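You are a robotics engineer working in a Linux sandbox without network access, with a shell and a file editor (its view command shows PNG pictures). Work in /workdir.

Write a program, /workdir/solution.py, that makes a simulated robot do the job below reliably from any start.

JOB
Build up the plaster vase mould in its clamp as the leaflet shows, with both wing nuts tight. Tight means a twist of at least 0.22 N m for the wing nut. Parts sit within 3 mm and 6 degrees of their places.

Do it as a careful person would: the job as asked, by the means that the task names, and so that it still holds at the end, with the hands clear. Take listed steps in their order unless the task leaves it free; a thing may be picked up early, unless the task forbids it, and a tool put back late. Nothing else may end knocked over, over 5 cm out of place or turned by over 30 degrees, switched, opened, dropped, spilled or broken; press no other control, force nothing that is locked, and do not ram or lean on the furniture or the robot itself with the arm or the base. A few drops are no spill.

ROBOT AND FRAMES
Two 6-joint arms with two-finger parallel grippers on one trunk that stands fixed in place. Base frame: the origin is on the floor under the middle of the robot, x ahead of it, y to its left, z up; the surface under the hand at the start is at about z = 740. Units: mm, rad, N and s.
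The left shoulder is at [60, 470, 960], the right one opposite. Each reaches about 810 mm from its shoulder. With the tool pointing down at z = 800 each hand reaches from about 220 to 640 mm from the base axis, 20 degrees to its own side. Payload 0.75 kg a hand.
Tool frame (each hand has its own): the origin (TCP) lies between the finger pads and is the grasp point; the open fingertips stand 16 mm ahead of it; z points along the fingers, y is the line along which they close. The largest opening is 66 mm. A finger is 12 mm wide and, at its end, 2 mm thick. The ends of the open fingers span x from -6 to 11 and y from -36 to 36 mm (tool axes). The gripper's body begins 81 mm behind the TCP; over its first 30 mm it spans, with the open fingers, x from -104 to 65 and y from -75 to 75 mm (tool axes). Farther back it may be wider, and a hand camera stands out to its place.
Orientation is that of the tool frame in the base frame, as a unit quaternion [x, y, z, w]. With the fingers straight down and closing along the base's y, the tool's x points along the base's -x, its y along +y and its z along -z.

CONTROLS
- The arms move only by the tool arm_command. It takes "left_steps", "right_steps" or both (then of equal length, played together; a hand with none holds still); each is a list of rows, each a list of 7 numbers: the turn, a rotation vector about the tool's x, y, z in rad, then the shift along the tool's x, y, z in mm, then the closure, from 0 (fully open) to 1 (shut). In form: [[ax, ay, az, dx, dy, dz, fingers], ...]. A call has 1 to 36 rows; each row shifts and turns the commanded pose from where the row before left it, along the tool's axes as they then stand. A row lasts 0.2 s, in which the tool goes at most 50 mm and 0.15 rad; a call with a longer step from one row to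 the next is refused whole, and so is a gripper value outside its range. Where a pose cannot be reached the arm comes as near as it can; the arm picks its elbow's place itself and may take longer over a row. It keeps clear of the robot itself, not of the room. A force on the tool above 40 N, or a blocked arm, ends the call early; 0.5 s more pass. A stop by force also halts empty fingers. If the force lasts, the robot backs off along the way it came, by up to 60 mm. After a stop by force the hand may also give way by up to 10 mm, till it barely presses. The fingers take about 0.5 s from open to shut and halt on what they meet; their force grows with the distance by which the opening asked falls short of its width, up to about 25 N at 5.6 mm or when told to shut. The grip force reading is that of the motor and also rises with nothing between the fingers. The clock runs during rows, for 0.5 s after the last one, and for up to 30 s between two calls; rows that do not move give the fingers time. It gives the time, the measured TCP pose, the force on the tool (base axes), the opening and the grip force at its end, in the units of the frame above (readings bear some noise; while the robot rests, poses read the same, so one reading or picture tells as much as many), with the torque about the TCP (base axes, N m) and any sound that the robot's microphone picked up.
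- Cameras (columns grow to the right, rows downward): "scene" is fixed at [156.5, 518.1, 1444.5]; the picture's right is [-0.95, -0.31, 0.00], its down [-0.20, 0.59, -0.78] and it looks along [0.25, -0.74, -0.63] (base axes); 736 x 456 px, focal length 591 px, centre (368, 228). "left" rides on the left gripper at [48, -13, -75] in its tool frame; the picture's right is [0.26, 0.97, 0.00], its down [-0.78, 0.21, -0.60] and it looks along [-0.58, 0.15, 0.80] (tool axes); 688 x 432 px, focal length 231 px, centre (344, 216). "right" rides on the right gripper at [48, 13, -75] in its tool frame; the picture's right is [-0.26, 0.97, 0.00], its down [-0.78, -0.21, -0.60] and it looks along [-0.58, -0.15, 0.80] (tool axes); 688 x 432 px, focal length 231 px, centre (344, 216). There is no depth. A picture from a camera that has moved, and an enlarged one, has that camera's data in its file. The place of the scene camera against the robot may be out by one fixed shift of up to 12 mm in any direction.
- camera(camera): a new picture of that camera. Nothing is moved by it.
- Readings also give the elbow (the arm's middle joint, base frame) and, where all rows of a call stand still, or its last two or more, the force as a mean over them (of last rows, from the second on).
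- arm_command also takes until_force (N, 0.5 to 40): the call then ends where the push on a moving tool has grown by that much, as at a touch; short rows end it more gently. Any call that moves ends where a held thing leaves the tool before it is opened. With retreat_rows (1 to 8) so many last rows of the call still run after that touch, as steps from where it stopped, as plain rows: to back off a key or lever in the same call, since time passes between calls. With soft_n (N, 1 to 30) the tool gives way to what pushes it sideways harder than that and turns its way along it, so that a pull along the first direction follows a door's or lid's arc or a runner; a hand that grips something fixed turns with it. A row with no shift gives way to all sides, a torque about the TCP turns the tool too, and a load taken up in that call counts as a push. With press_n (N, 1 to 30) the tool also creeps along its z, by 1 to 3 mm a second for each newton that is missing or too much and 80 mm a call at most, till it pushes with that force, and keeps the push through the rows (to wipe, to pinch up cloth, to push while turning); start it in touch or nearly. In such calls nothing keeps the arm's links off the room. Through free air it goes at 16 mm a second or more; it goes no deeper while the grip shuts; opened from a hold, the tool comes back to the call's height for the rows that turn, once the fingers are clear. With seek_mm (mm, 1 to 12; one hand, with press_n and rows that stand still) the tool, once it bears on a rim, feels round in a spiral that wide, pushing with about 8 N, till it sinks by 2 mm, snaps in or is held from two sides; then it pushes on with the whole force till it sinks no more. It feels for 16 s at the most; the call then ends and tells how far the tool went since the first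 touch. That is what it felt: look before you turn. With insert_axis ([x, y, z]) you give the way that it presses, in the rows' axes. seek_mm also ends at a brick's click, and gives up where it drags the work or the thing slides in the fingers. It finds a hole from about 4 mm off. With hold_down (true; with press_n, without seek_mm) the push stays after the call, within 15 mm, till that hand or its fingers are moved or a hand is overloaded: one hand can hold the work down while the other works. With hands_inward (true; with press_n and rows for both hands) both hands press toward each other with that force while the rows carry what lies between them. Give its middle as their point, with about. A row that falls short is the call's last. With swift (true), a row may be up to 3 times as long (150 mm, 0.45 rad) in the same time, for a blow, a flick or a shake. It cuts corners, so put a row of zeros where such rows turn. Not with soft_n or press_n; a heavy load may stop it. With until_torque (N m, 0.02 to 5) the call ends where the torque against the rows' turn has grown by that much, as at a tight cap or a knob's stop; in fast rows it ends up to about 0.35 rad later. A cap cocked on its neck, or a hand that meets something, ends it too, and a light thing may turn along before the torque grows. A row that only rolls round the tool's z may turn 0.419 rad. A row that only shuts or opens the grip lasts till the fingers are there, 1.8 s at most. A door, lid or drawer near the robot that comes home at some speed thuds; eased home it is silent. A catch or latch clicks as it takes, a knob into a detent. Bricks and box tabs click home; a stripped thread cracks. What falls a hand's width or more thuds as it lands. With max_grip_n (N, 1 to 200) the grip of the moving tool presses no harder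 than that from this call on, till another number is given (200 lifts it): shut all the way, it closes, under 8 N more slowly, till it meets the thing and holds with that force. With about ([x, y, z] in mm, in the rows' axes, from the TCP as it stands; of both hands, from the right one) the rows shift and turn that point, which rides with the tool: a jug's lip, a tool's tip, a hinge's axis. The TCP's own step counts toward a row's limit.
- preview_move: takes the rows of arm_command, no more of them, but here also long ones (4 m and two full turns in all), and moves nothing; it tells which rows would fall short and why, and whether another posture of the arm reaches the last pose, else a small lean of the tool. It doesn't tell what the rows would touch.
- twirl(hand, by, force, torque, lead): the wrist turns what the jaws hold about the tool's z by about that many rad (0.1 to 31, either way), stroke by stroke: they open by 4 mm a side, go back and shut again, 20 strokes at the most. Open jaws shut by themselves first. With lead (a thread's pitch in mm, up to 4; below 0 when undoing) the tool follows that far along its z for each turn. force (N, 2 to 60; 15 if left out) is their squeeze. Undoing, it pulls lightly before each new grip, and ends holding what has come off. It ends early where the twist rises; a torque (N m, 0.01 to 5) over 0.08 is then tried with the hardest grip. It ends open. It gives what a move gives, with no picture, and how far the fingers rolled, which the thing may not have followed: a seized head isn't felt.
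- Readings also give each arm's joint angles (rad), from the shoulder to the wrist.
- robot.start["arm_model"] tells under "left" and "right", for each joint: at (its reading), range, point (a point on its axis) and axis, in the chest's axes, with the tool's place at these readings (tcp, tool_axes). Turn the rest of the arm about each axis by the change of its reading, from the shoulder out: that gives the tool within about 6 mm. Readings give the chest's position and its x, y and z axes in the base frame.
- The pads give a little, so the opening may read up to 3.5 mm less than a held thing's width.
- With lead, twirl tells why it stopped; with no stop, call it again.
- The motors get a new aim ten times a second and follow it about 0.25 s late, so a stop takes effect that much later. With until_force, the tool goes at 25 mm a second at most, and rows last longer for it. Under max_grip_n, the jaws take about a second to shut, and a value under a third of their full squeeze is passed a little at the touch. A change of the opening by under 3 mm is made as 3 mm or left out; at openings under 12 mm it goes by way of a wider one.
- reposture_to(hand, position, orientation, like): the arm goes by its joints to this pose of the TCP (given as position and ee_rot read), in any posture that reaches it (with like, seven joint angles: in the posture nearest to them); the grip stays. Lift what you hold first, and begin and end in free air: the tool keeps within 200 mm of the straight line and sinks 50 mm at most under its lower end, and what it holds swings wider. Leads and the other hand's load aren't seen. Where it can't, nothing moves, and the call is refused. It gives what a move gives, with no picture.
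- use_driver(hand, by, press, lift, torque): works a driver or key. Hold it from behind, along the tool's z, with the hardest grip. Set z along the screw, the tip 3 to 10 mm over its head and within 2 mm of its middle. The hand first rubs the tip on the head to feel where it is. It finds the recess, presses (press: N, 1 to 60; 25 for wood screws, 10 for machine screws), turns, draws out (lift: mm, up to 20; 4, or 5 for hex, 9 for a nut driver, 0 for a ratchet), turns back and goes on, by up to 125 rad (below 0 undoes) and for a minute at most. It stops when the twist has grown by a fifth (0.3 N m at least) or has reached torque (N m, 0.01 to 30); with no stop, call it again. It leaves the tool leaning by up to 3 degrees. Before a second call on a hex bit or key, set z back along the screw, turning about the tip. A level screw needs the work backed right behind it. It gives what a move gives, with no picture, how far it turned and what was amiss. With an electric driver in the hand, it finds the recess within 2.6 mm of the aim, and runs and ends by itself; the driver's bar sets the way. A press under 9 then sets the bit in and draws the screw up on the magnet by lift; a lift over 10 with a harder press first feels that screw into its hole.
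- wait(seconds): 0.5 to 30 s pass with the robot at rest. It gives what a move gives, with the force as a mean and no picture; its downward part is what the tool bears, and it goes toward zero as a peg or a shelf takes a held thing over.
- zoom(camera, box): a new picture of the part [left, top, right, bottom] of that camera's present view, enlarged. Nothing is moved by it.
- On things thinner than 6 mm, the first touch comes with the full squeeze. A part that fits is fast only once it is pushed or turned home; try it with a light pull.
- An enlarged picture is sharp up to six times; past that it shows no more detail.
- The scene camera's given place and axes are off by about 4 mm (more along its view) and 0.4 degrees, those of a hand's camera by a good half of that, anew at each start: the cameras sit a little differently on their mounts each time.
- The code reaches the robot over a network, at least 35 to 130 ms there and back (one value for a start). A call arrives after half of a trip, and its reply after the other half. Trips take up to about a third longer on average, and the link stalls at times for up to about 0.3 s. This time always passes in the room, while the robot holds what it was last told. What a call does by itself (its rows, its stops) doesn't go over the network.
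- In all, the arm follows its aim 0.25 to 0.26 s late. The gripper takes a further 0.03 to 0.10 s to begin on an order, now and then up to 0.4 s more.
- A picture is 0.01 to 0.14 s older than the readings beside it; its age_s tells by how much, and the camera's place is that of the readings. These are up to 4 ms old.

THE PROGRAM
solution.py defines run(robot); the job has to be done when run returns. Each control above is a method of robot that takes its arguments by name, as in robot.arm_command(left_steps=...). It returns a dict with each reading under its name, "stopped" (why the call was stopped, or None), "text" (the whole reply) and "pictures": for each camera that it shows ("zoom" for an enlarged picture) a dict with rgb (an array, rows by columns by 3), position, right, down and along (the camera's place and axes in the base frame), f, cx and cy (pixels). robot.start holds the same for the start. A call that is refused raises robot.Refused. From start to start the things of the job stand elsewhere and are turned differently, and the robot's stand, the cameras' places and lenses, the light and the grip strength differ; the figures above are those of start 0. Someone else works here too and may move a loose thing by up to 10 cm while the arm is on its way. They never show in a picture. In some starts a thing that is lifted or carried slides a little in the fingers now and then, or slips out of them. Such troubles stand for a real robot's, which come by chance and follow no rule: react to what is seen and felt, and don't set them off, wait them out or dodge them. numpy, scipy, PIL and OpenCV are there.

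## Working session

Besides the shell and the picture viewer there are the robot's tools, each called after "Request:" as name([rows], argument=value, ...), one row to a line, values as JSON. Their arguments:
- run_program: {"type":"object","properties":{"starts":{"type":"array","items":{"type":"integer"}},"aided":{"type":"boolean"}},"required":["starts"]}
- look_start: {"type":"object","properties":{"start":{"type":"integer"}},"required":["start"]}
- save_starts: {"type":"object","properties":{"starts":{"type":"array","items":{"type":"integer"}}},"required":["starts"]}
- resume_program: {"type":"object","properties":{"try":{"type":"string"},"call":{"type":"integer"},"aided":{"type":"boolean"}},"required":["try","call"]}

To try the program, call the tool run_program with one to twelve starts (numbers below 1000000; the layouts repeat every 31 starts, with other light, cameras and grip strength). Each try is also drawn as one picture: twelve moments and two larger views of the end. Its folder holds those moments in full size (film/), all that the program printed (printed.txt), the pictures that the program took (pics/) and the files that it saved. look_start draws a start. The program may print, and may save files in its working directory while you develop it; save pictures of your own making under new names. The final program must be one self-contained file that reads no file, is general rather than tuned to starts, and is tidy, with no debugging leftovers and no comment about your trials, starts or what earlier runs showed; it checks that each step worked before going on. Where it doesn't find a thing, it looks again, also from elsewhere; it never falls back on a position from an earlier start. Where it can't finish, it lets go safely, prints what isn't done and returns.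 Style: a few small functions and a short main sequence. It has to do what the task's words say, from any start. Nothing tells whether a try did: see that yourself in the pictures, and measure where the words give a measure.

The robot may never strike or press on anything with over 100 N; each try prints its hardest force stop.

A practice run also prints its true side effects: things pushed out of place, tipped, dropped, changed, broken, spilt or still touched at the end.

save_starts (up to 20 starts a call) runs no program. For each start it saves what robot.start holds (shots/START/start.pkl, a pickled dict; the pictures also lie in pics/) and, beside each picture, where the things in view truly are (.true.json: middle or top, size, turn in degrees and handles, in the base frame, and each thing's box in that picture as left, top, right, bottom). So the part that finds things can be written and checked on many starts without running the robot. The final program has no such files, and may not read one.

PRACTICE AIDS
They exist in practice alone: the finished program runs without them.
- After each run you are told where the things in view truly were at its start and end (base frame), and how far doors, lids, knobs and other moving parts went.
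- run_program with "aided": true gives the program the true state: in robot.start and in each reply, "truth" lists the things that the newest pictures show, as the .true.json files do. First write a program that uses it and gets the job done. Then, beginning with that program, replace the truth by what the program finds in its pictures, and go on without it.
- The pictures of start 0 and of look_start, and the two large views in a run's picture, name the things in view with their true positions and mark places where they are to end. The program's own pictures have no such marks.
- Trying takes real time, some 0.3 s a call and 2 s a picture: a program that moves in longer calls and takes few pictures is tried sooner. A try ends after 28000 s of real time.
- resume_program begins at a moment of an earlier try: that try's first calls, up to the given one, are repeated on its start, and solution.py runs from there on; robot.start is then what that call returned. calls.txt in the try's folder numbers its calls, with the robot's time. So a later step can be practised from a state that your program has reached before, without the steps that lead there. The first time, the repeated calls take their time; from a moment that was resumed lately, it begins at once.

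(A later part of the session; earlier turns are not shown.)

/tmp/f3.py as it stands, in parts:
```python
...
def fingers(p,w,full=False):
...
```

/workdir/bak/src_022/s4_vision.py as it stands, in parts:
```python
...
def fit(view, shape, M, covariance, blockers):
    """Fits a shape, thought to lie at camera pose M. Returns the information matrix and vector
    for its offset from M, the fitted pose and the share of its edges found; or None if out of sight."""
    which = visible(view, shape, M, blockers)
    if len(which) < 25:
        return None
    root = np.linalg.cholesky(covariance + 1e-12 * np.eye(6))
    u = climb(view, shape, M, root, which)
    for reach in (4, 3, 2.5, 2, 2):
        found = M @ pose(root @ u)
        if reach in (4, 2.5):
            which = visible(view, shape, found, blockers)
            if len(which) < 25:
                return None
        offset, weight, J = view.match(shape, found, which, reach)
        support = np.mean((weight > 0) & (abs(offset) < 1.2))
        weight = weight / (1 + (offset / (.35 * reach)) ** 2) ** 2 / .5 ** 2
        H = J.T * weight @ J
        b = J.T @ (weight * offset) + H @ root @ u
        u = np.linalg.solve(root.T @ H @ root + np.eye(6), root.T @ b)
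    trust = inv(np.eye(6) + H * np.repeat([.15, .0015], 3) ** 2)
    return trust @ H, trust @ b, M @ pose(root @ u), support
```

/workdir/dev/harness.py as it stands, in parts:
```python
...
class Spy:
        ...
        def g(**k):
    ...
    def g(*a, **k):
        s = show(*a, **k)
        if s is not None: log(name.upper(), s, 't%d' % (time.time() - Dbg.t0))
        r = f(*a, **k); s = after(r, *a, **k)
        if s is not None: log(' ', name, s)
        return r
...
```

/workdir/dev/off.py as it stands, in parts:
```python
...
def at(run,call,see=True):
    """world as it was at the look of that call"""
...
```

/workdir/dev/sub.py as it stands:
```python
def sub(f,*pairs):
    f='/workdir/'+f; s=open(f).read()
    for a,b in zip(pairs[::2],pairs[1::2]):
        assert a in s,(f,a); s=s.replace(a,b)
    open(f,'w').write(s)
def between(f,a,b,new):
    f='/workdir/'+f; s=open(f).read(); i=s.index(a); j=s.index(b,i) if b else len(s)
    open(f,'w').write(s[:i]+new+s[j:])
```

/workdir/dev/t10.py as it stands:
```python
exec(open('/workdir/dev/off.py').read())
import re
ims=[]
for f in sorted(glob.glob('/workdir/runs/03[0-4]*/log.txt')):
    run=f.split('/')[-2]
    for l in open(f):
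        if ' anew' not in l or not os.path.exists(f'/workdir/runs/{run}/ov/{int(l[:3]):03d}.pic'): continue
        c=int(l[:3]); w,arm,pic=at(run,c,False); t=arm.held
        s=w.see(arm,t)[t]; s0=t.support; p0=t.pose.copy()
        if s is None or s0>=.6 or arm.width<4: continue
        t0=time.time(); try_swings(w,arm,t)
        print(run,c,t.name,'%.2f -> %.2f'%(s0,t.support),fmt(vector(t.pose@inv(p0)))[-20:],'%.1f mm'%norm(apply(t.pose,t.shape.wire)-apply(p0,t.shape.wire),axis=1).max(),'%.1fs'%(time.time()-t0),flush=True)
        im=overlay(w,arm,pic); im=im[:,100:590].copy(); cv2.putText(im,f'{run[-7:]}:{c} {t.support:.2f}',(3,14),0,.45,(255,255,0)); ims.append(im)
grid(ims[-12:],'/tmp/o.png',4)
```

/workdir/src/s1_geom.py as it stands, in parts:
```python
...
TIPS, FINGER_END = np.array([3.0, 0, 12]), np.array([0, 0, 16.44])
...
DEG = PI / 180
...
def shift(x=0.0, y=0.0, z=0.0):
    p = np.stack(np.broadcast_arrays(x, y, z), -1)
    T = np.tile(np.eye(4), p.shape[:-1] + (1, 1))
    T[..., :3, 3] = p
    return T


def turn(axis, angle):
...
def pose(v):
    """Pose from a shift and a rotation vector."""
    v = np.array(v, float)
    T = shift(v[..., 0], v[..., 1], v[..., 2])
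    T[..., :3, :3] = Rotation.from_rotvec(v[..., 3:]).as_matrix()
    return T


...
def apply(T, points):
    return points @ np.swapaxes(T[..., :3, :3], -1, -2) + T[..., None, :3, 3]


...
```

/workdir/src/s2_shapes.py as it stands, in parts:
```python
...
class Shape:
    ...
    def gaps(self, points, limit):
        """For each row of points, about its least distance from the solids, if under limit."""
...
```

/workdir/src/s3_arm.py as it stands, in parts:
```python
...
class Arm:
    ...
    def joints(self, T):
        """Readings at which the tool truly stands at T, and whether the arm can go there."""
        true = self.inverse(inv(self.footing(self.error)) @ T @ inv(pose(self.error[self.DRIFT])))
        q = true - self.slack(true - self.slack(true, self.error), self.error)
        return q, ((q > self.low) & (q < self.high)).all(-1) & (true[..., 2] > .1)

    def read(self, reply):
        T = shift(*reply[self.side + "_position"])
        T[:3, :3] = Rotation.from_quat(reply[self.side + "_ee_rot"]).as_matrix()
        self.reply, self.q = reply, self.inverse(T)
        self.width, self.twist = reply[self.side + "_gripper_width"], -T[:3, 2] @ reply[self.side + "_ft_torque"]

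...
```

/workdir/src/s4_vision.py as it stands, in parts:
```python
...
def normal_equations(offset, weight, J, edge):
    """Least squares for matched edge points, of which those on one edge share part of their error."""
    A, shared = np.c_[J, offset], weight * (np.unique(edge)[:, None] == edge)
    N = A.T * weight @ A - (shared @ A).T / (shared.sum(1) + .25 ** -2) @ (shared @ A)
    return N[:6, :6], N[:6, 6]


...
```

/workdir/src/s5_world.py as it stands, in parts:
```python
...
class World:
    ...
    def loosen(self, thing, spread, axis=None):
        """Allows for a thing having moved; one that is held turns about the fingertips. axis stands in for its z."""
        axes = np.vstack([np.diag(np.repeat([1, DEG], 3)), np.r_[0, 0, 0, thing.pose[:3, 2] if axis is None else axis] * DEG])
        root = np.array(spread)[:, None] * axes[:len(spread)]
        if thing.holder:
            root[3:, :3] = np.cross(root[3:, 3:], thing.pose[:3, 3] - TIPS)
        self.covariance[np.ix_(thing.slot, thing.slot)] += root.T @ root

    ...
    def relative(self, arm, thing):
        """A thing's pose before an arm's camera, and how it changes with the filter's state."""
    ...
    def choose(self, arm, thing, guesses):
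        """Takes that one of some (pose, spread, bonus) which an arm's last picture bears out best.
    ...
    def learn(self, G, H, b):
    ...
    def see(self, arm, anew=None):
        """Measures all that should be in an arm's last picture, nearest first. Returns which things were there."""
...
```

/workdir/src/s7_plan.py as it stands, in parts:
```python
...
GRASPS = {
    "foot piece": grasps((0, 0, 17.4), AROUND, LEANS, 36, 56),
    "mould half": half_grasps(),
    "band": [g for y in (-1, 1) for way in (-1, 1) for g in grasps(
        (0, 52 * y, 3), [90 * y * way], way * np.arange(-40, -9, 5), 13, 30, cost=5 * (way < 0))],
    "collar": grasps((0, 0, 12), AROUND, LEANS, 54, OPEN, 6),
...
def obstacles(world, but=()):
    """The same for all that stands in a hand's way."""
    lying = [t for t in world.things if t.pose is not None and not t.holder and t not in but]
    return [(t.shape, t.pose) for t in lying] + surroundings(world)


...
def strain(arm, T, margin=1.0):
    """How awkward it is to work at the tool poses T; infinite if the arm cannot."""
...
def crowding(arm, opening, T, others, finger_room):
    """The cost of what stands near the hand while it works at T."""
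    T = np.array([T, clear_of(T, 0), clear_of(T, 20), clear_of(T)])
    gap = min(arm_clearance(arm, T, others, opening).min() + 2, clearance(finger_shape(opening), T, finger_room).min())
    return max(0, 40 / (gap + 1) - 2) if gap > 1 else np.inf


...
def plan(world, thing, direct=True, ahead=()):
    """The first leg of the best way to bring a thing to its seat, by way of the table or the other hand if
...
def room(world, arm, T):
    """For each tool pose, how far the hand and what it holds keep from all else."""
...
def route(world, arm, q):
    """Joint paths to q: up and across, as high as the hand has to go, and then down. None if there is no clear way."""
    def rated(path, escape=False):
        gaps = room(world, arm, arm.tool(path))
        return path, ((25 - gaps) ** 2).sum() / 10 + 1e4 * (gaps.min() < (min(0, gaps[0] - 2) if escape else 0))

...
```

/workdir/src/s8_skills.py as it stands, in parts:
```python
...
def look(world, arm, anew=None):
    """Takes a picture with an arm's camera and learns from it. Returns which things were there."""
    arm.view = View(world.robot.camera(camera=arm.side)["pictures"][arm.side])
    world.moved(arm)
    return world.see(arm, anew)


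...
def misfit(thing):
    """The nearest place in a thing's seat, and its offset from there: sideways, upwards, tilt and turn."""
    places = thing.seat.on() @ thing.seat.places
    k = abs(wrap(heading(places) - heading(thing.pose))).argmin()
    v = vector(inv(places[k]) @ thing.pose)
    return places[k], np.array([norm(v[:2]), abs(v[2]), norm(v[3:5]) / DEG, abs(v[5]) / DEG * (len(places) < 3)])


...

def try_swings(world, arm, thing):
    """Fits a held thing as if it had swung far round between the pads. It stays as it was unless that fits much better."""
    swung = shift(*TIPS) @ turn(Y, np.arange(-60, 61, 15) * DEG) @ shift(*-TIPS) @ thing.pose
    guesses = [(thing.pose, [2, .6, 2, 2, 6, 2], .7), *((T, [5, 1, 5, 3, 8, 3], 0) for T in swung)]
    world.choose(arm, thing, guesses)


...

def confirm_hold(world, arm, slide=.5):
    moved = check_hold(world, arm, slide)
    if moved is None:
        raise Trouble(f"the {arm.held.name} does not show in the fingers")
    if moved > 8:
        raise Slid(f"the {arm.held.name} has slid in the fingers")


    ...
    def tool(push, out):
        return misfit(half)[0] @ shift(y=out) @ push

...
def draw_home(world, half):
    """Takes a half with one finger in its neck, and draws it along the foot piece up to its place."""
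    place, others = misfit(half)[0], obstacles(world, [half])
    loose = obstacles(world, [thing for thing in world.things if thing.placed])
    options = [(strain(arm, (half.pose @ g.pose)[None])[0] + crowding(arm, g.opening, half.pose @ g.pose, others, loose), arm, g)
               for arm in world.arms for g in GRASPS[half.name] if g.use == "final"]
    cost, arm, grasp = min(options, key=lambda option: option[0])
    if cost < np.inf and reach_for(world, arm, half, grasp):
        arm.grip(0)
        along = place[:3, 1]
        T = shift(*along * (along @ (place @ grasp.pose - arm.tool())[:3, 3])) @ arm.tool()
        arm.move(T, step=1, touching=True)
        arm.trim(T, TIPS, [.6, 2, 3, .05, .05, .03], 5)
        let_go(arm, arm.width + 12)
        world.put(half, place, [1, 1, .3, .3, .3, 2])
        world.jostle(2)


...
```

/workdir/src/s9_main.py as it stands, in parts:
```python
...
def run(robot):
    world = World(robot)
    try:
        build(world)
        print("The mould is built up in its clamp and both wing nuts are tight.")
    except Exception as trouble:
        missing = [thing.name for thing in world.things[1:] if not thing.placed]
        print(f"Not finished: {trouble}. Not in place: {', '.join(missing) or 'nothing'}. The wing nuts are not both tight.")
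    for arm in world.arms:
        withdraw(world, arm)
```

View /tmp/o.png

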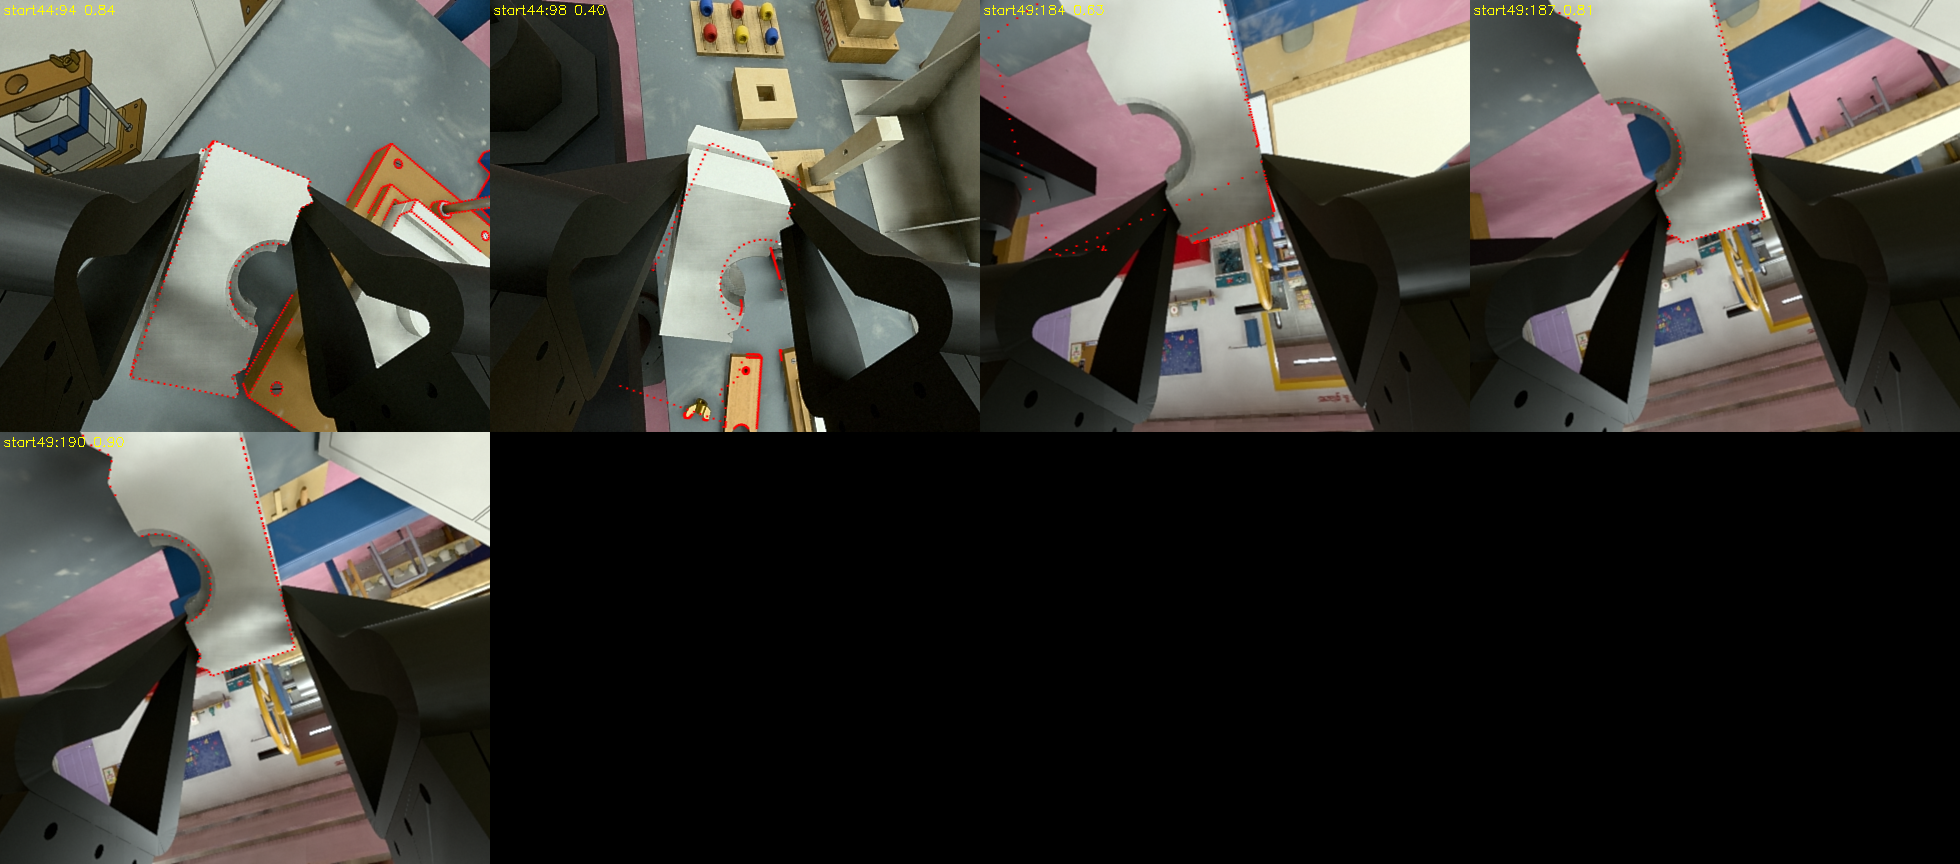

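```bash
cd /workdir && export OMP_NUM_THREADS=1 OPENBLAS_NUM_THREADS=1 && cat > /tmp/ed.py <<'E'
exec(open('/workdir/dev/sub.py').read())
between('src/s8_skills.py','def try_swings(','def confirm_hold',
'''def try_swings(world, arm, thing, before):
    """Fits a held thing as if it had swung far round between the pads. It stays as it is unless that fits much better."""
    swung = shift(*TIPS) @ turn(Y, np.arange(-60, 61, 15) * DEG) @ shift(*-TIPS) @ before
    world.choose(arm, thing, [(thing.pose, [2, .6, 2, 2, 6, 2], .5), *((T, [5, 2, 5, 4, 8, 4], 0) for T in swung)])


def check_hold(world, arm, slide=.5):
    """Measures how the held thing sits in the fingers. Returns how far it has moved in them, or None
    if it does not show there."""
    thing, before = arm.held, arm.held.pose
    for spread, enough in ((slide, .6), (4, .5)):
        world.loosen(thing, spread * np.array([1, .3, 1, 1, 3, 1]))
        hidden = look(world, arm, thing if spread > slide else None)[thing] is None
        if arm.width > 4 and not hidden and spread > slide and thing.support < .7:
            try_swings(world, arm, thing, before)
        if arm.width > 4 and (hidden or thing.support > enough):
            return norm(apply(thing.pose, thing.shape.wire) - apply(before, thing.shape.wire), axis=1).max()
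    return None


''')
sub('dev/t10.py','s=w.see(arm,t)[t]','pb=t.pose.copy(); s=w.see(arm,t)[t]','try_swings(w,arm,t)','try_swings(w,arm,t,pb)','s0>=.6','s0>=.7','runs/03[0-4]*','runs/0[23]*')
E
python3 /tmp/ed.py; python3 dev/t10.py
```

```text
Traceback (most recent call last):
  File "/workdir/dev/t10.py", line 9, in <module>
    pb=t.pose.copy(); s=w.see(arm,t)[t]; s0=t.support; p0=t.pose.copy()
       ^^^^^^
AttributeError: 'NoneType' object has no attribute 'pose'
```

```bash
cd /workdir && export OMP_NUM_THREADS=1 OPENBLAS_NUM_THREADS=1 && sed -i 's/^        pb=t.pose.copy()/        if t is None: continue\n        pb=t.pose.copy()/' dev/t10.py && python3 dev/t10.py
```

```text
024_start1 92 mould half 0.31 -> 0.56 23.  -1.1 38.8  3.9] 55.4 mm 3.6s
024_start9 205 mould half 0.44 -> 0.23  0.  0.  0. -0. -0.] 0.0 mm 2.7s
027_start10 333 mould half 0.68 -> 0.92 -0.7  0.   1.4  0.1] 2.5 mm 2.6s
027_start10 357 mould half 0.63 -> 0.76 -0.5 -1.1  1.1 -2.8] 5.3 mm 2.5s
027_start11 162 mould half 0.66 -> 0.72  0.5 -1.  -1.8 -1.8] 3.7 mm 2.4s
029_start10 351 mould half 0.40 -> 0.35  0.  0.  0.  0. -0.] 0.0 mm 2.6s
031_start44 94 mould half 0.58 -> 0.57  0.6  0.1  4.5 -0.6] 8.5 mm 2.5s
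031_start44 98 mould half 0.34 -> 0.79 -1.9  8.9 41.2 -7.9] 69.2 mm 2.3s
033_start36 212 mould half 0.67 -> 0.66  0.   0.3  0.1  0.4] 0.8 mm 1.7s
034_start49 184 mould half 0.57 -> 0.93 4  -4.  -49.8   1.7] 83.6 mm 1.9s
034_start49 187 mould half 0.59 -> 0.92 8  -4.  -53.4   1.4] 84.1 mm 2.5s
034_start49 190 mould half 0.47 -> 0.93 7  -4.2 -54.1   1.5] 86.1 mm 2.2s
```

```bash
cd /workdir && export OMP_NUM_THREADS=1 OPENBLAS_NUM_THREADS=1 && cat > /tmp/ed.py <<'E'
exec(open('/workdir/dev/sub.py').read())
sub('src/s8_skills.py','''    swung = shift(*TIPS) @ turn(Y, np.arange(-60, 61, 15) * DEG) @ shift(*-TIPS) @ before
''','''    swings = shift(*TIPS) @ turn(Y, np.arange(-60, 61, 15) * DEG) @ shift(*-TIPS)
    swung = [*swings @ before, *swings @ thing.pose]
''')
E
python3 /tmp/ed.py; python3 dev/t10.py; awk 'length>120{print FILENAME":"FNR": "$0}' src/*.py
```

```text
024_start1 92 mould half 0.31 -> 0.56 23.  -1.1 38.8  3.9] 55.4 mm 6.5s
024_start9 205 mould half 0.44 -> 0.23  0.  0.  0. -0. -0.] 0.0 mm 4.5s
027_start10 333 mould half 0.68 -> 0.92 -0.7  0.   1.4  0.1] 2.5 mm 5.2s
027_start10 357 mould half 0.63 -> 0.76 -0.5 -1.1  1.1 -2.8] 5.3 mm 5.0s
027_start11 162 mould half 0.66 -> 0.72  0.5 -1.  -1.8 -1.8] 3.7 mm 4.1s
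029_start10 351 mould half 0.40 -> 0.35  0.  0.  0.  0. -0.] 0.0 mm 4.2s
031_start44 94 mould half 0.58 -> 0.57  0.6  0.1  4.5 -0.6] 8.5 mm 4.7s
031_start44 98 mould half 0.34 -> 0.96 -2.1  9.5 41.4 -7.2] 69.3 mm 3.4s
033_start36 212 mould half 0.67 -> 0.66  0.   0.3  0.1  0.4] 0.8 mm 3.8s
034_start49 184 mould half 0.57 -> 0.93 4  -4.  -49.8   1.7] 83.6 mm 5.2s
034_start49 187 mould half 0.59 -> 0.92 8  -4.  -53.4   1.4] 84.1 mm 7.4s
034_start49 190 mould half 0.47 -> 0.93 7  -4.2 -54.1   1.5] 86.1 mm 7.7s
src/s4_vision.py:114:         H, b = normal_equations(offset, weight / (1 + (offset / (.35 * reach)) ** 2) ** 2 / .5 ** 2, J, shape.edge[which])
src/s5_world.py:54:         axes = np.vstack([np.diag(np.repeat([1, DEG], 3)), np.r_[0, 0, 0, thing.pose[:3, 2] if axis is None else axis] * DEG])
src/s6_search.py:98:     for count, blur, keep, step in np.repeat([(60, 3, 150, 3), (100, 2, 40, 1.5), (200, 1.5, 10, .8)], 1 + 2 * fallen, 0):
src/s7_plan.py:41:         (5 * side, -9.7, 2), (side * yaw, side * yaw + 180), LEANS, 32, 48, depth=13, use="level", cost=7 + abs(yaw - 54) / 3)]
src/s7_plan.py:187:     """The (arm, grasp) pairs to plan with: the plain ones, and a few awkward ones that get at the thing where it lies."""
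src/s8_skills.py:50:             world.learn(world.relative(arm, world.clamp)[1], np.diag(np.array([6, 6, 1e3, 9, 9, .04]) ** -2.), np.zeros(6))
src/s8_skills.py:169:     """Fits a held thing as if it had swung far round between the pads. It stays as it is unless that fits much better."""
src/s8_skills.py:431:     options = [(strain(arm, (half.pose @ g.pose)[None])[0] + crowding(arm, g.opening, half.pose @ g.pose, others, loose), arm, g)
src/s8_skills.py:447:     gap, half = max((((inv(misfit(h)[0]) @ h.pose)[1, 3], h) for h in world.halves if h.placed), key=lambda pair: pair[0])
src/s8_skills.py:453:     """Whether a thing is right in its place, a half after sliding it home. In doubt it is looked at from a second side."""
src/s9_main.py:96:         print(f"Not finished: {trouble}. Not in place: {', '.join(missing) or 'nothing'}. The wing nuts are not both tight.")
```

```bash
cd /workdir && export OMP_NUM_THREADS=1 OPENBLAS_NUM_THREADS=1 && cat > /tmp/ed.py <<'E'
exec(open('/workdir/dev/sub.py').read())
sub('src/s4_vision.py','''        H, b = normal_equations(offset, weight / (1 + (offset / (.35 * reach)) ** 2) ** 2 / .5 ** 2, J, shape.edge[which])
''','''        weight = weight / (1 + (offset / (.35 * reach)) ** 2) ** 2 / .5 ** 2
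        H, b = normal_equations(offset, weight, J, shape.edge[which])
''')
sub('src/s5_world.py','''        axes = np.vstack([np.diag(np.repeat([1, DEG], 3)), np.r_[0, 0, 0, thing.pose[:3, 2] if axis is None else axis] * DEG])
''','''        axis = thing.pose[:3, 2] if axis is None else axis
        axes = np.vstack([np.diag(np.repeat([1, DEG], 3)), np.r_[0, 0, 0, axis] * DEG])
''')
sub('src/s6_search.py','''    for count, blur, keep, step in np.repeat([(60, 3, 150, 3), (100, 2, 40, 1.5), (200, 1.5, 10, .8)], 1 + 2 * fallen, 0):
''','''    rounds = np.repeat([(60, 3, 150, 3), (100, 2, 40, 1.5), (200, 1.5, 10, .8)], 1 + 2 * fallen, 0)
    for count, blur, keep, step in rounds:
''')
sub('src/s7_plan.py','''LEANS, 32, 48, depth=13, use="level", cost=7 + abs(yaw - 54) / 3)]''','''LEANS, 32, 48,
        depth=13, use="level", cost=7 + abs(yaw - 54) / 3)]''',
'"""The (arm, grasp) pairs to plan with: the plain ones, and a few awkward ones that get at the thing where it lies."""',
'"""The (arm, grasp) pairs to plan with: the plain ones, and a few awkward ones that get at the thing."""')
sub('src/s8_skills.py','''            world.learn(world.relative(arm, world.clamp)[1], np.diag(np.array([6, 6, 1e3, 9, 9, .04]) ** -2.), np.zeros(6))
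''','''            spread = np.array([6, 6, 1e3, 9, 9, .04])
            world.learn(world.relative(arm, world.clamp)[1], np.diag(spread ** -2), np.zeros(6))
''',
'"""Fits a held thing as if it had swung far round between the pads. It stays as it is unless that fits much better."""',
'"""Fits a held thing as if it had swung far round between the pads, and takes that if it fits much better."""',
'''    place, others = misfit(half)[0], obstacles(world, [half])
''','''    def rated(arm, grasp):
        T = half.pose @ grasp.pose
        return strain(arm, T[None])[0] + crowding(arm, grasp.opening, T, others, loose), arm, grasp

    place, others = misfit(half)[0], obstacles(world, [half])
''',
'''    options = [(strain(arm, (half.pose @ g.pose)[None])[0] + crowding(arm, g.opening, half.pose @ g.pose, others, loose), arm, g)
               for arm in world.arms for g in GRASPS[half.name] if g.use == "final"]
''','''    options = [rated(arm, grasp) for arm in world.arms for grasp in GRASPS[half.name] if grasp.use == "final"]
''',
'''    gap, half = max((((inv(misfit(h)[0]) @ h.pose)[1, 3], h) for h in world.halves if h.placed), key=lambda pair: pair[0])
''','''    gaps = {half: (inv(misfit(half)[0]) @ half.pose)[1, 3] for half in world.halves if half.placed}
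    half, gap = max(gaps.items(), key=lambda item: item[1])
''',
'"""Whether a thing is right in its place, a half after sliding it home. In doubt it is looked at from a second side."""',
'"""Whether a thing is right in its place, a half after sliding it home. In doubt it is seen from another side."""')
sub('src/s9_main.py','''        missing = [thing.name for thing in world.things[1:] if not thing.placed]
        print(f"Not finished: {trouble}. Not in place: {', '.join(missing) or 'nothing'}. The wing nuts are not both tight.")
''','''        missing = ", ".join(thing.name for thing in world.things[1:] if not thing.placed) or "nothing"
        print(f"Not finished: {trouble}. Not in place: {missing}. The wing nuts are not both tight.")
''')
E
python3 /tmp/ed.py; awk 'length>120{print FILENAME":"FNR": "$0}' src/*.py; ./build.sh; ./build.sh dev/harness.py dev/x1.py
cat > /tmp/t.py <<'E'
exec(open('/workdir/dev/off.py').read())
w,arm,pic=at('034_start44',110)
t=arm.held; t0=time.time()
leg=plan(w,t); print(leg.kind,time.time()-t0)
q,ok=arm.joints(shift(z=30)@leg.end@inv(t.pose))
t0=time.time(); r=route(w,arm,q); print(r is not None,time.time()-t0)
if r: print(np.array(r[0])[:,2], room(w,arm,arm.tool(np.array(r[0]))))
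w,arm,pic=at('034_start49',176)
t=arm.held; leg=plan(w,t); q,ok=arm.joints(shift(z=30)@leg.end@inv(t.pose))
t0=time.time(); r=route(w,arm,q); print(r is not None,time.time()-t0)
if r: print(np.array(r[0])[:,2], room(w,arm,arm.tool(np.array(r[0]))))
E
python3 /tmp/t.py
```

```text
1957 solution.py
2066 solution.py
table 2.171720504760742
True 1.9621202945709229
[0.6 0.7 0.7 0.8 0.8 0.8 0.8 0.8 0.8 0.8 0.8 0.8 0.8 0.8 0.9 0.9 0.9 0.9 0.9 0.9 0.9 0.9 0.9 1.  1.  1.  1.  1.  1.1 1.1 1.1 1.1 1.1 1.2 1.2 1.2 1.2 1.3 1.3 1.3 1.3 1.3 1.4 1.4 1.4 1.4 1.4 1.5 1.5 1.5 1.5 1.5 1.5 1.5
 1.5 1.5 1.6 1.6 1.6 1.6 1.6] [15.6 16.6 13.1 11.7  7.6 13.5 18.7 25.  25.  25.  25.  25.  25.  25.  25.  25.  25.  25.  25.  25.  25.  25.  25.  25.  24.1 23.  23.3 23.1 21.3 20.4 20.7 22.9 22.5 23.8 22.  25.  25.  25.  25.  25.  25.  25.  25.
 24.8 24.9 23.3 22.8 25.  25.  24.8 25.  24.7 25.  25.  25.  25.  25.  25.  25.  24.7 24.5]
True 1.696131706237793
[0.4 0.4 0.4 0.4 0.4 0.4 0.4 0.4 0.4 0.4 0.4 0.4 0.5 0.5 0.5 0.5 0.5 0.5 0.5 0.5 0.6 0.6 0.6 0.6 0.6 0.6 0.7 0.7 0.7 0.7 0.7 0.8 0.8 0.8 0.8 0.8 0.8 0.9 0.9 0.9 0.9 0.9 0.9] [ 4.9 14.7 15.5 21.5 19.2 25.  25.  25.  25.  25.  25.  25.  25.  25.  25.  25.  25.  25.  25.  25.  25.  25.  25.  25.  25.  25.  25.  25.  25.  25.  25.  25.  25.  25.  25.  25.  25.  25.  25.  25.  25.  25.  25. ]
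```

```bash
cd /workdir && cp -r src bak/src_035 && df -h /workdir | tail -1 && du -sh runs
```

```text
/dev/vda        252G  9.7G   72G  12% /
8.2G	runs
```

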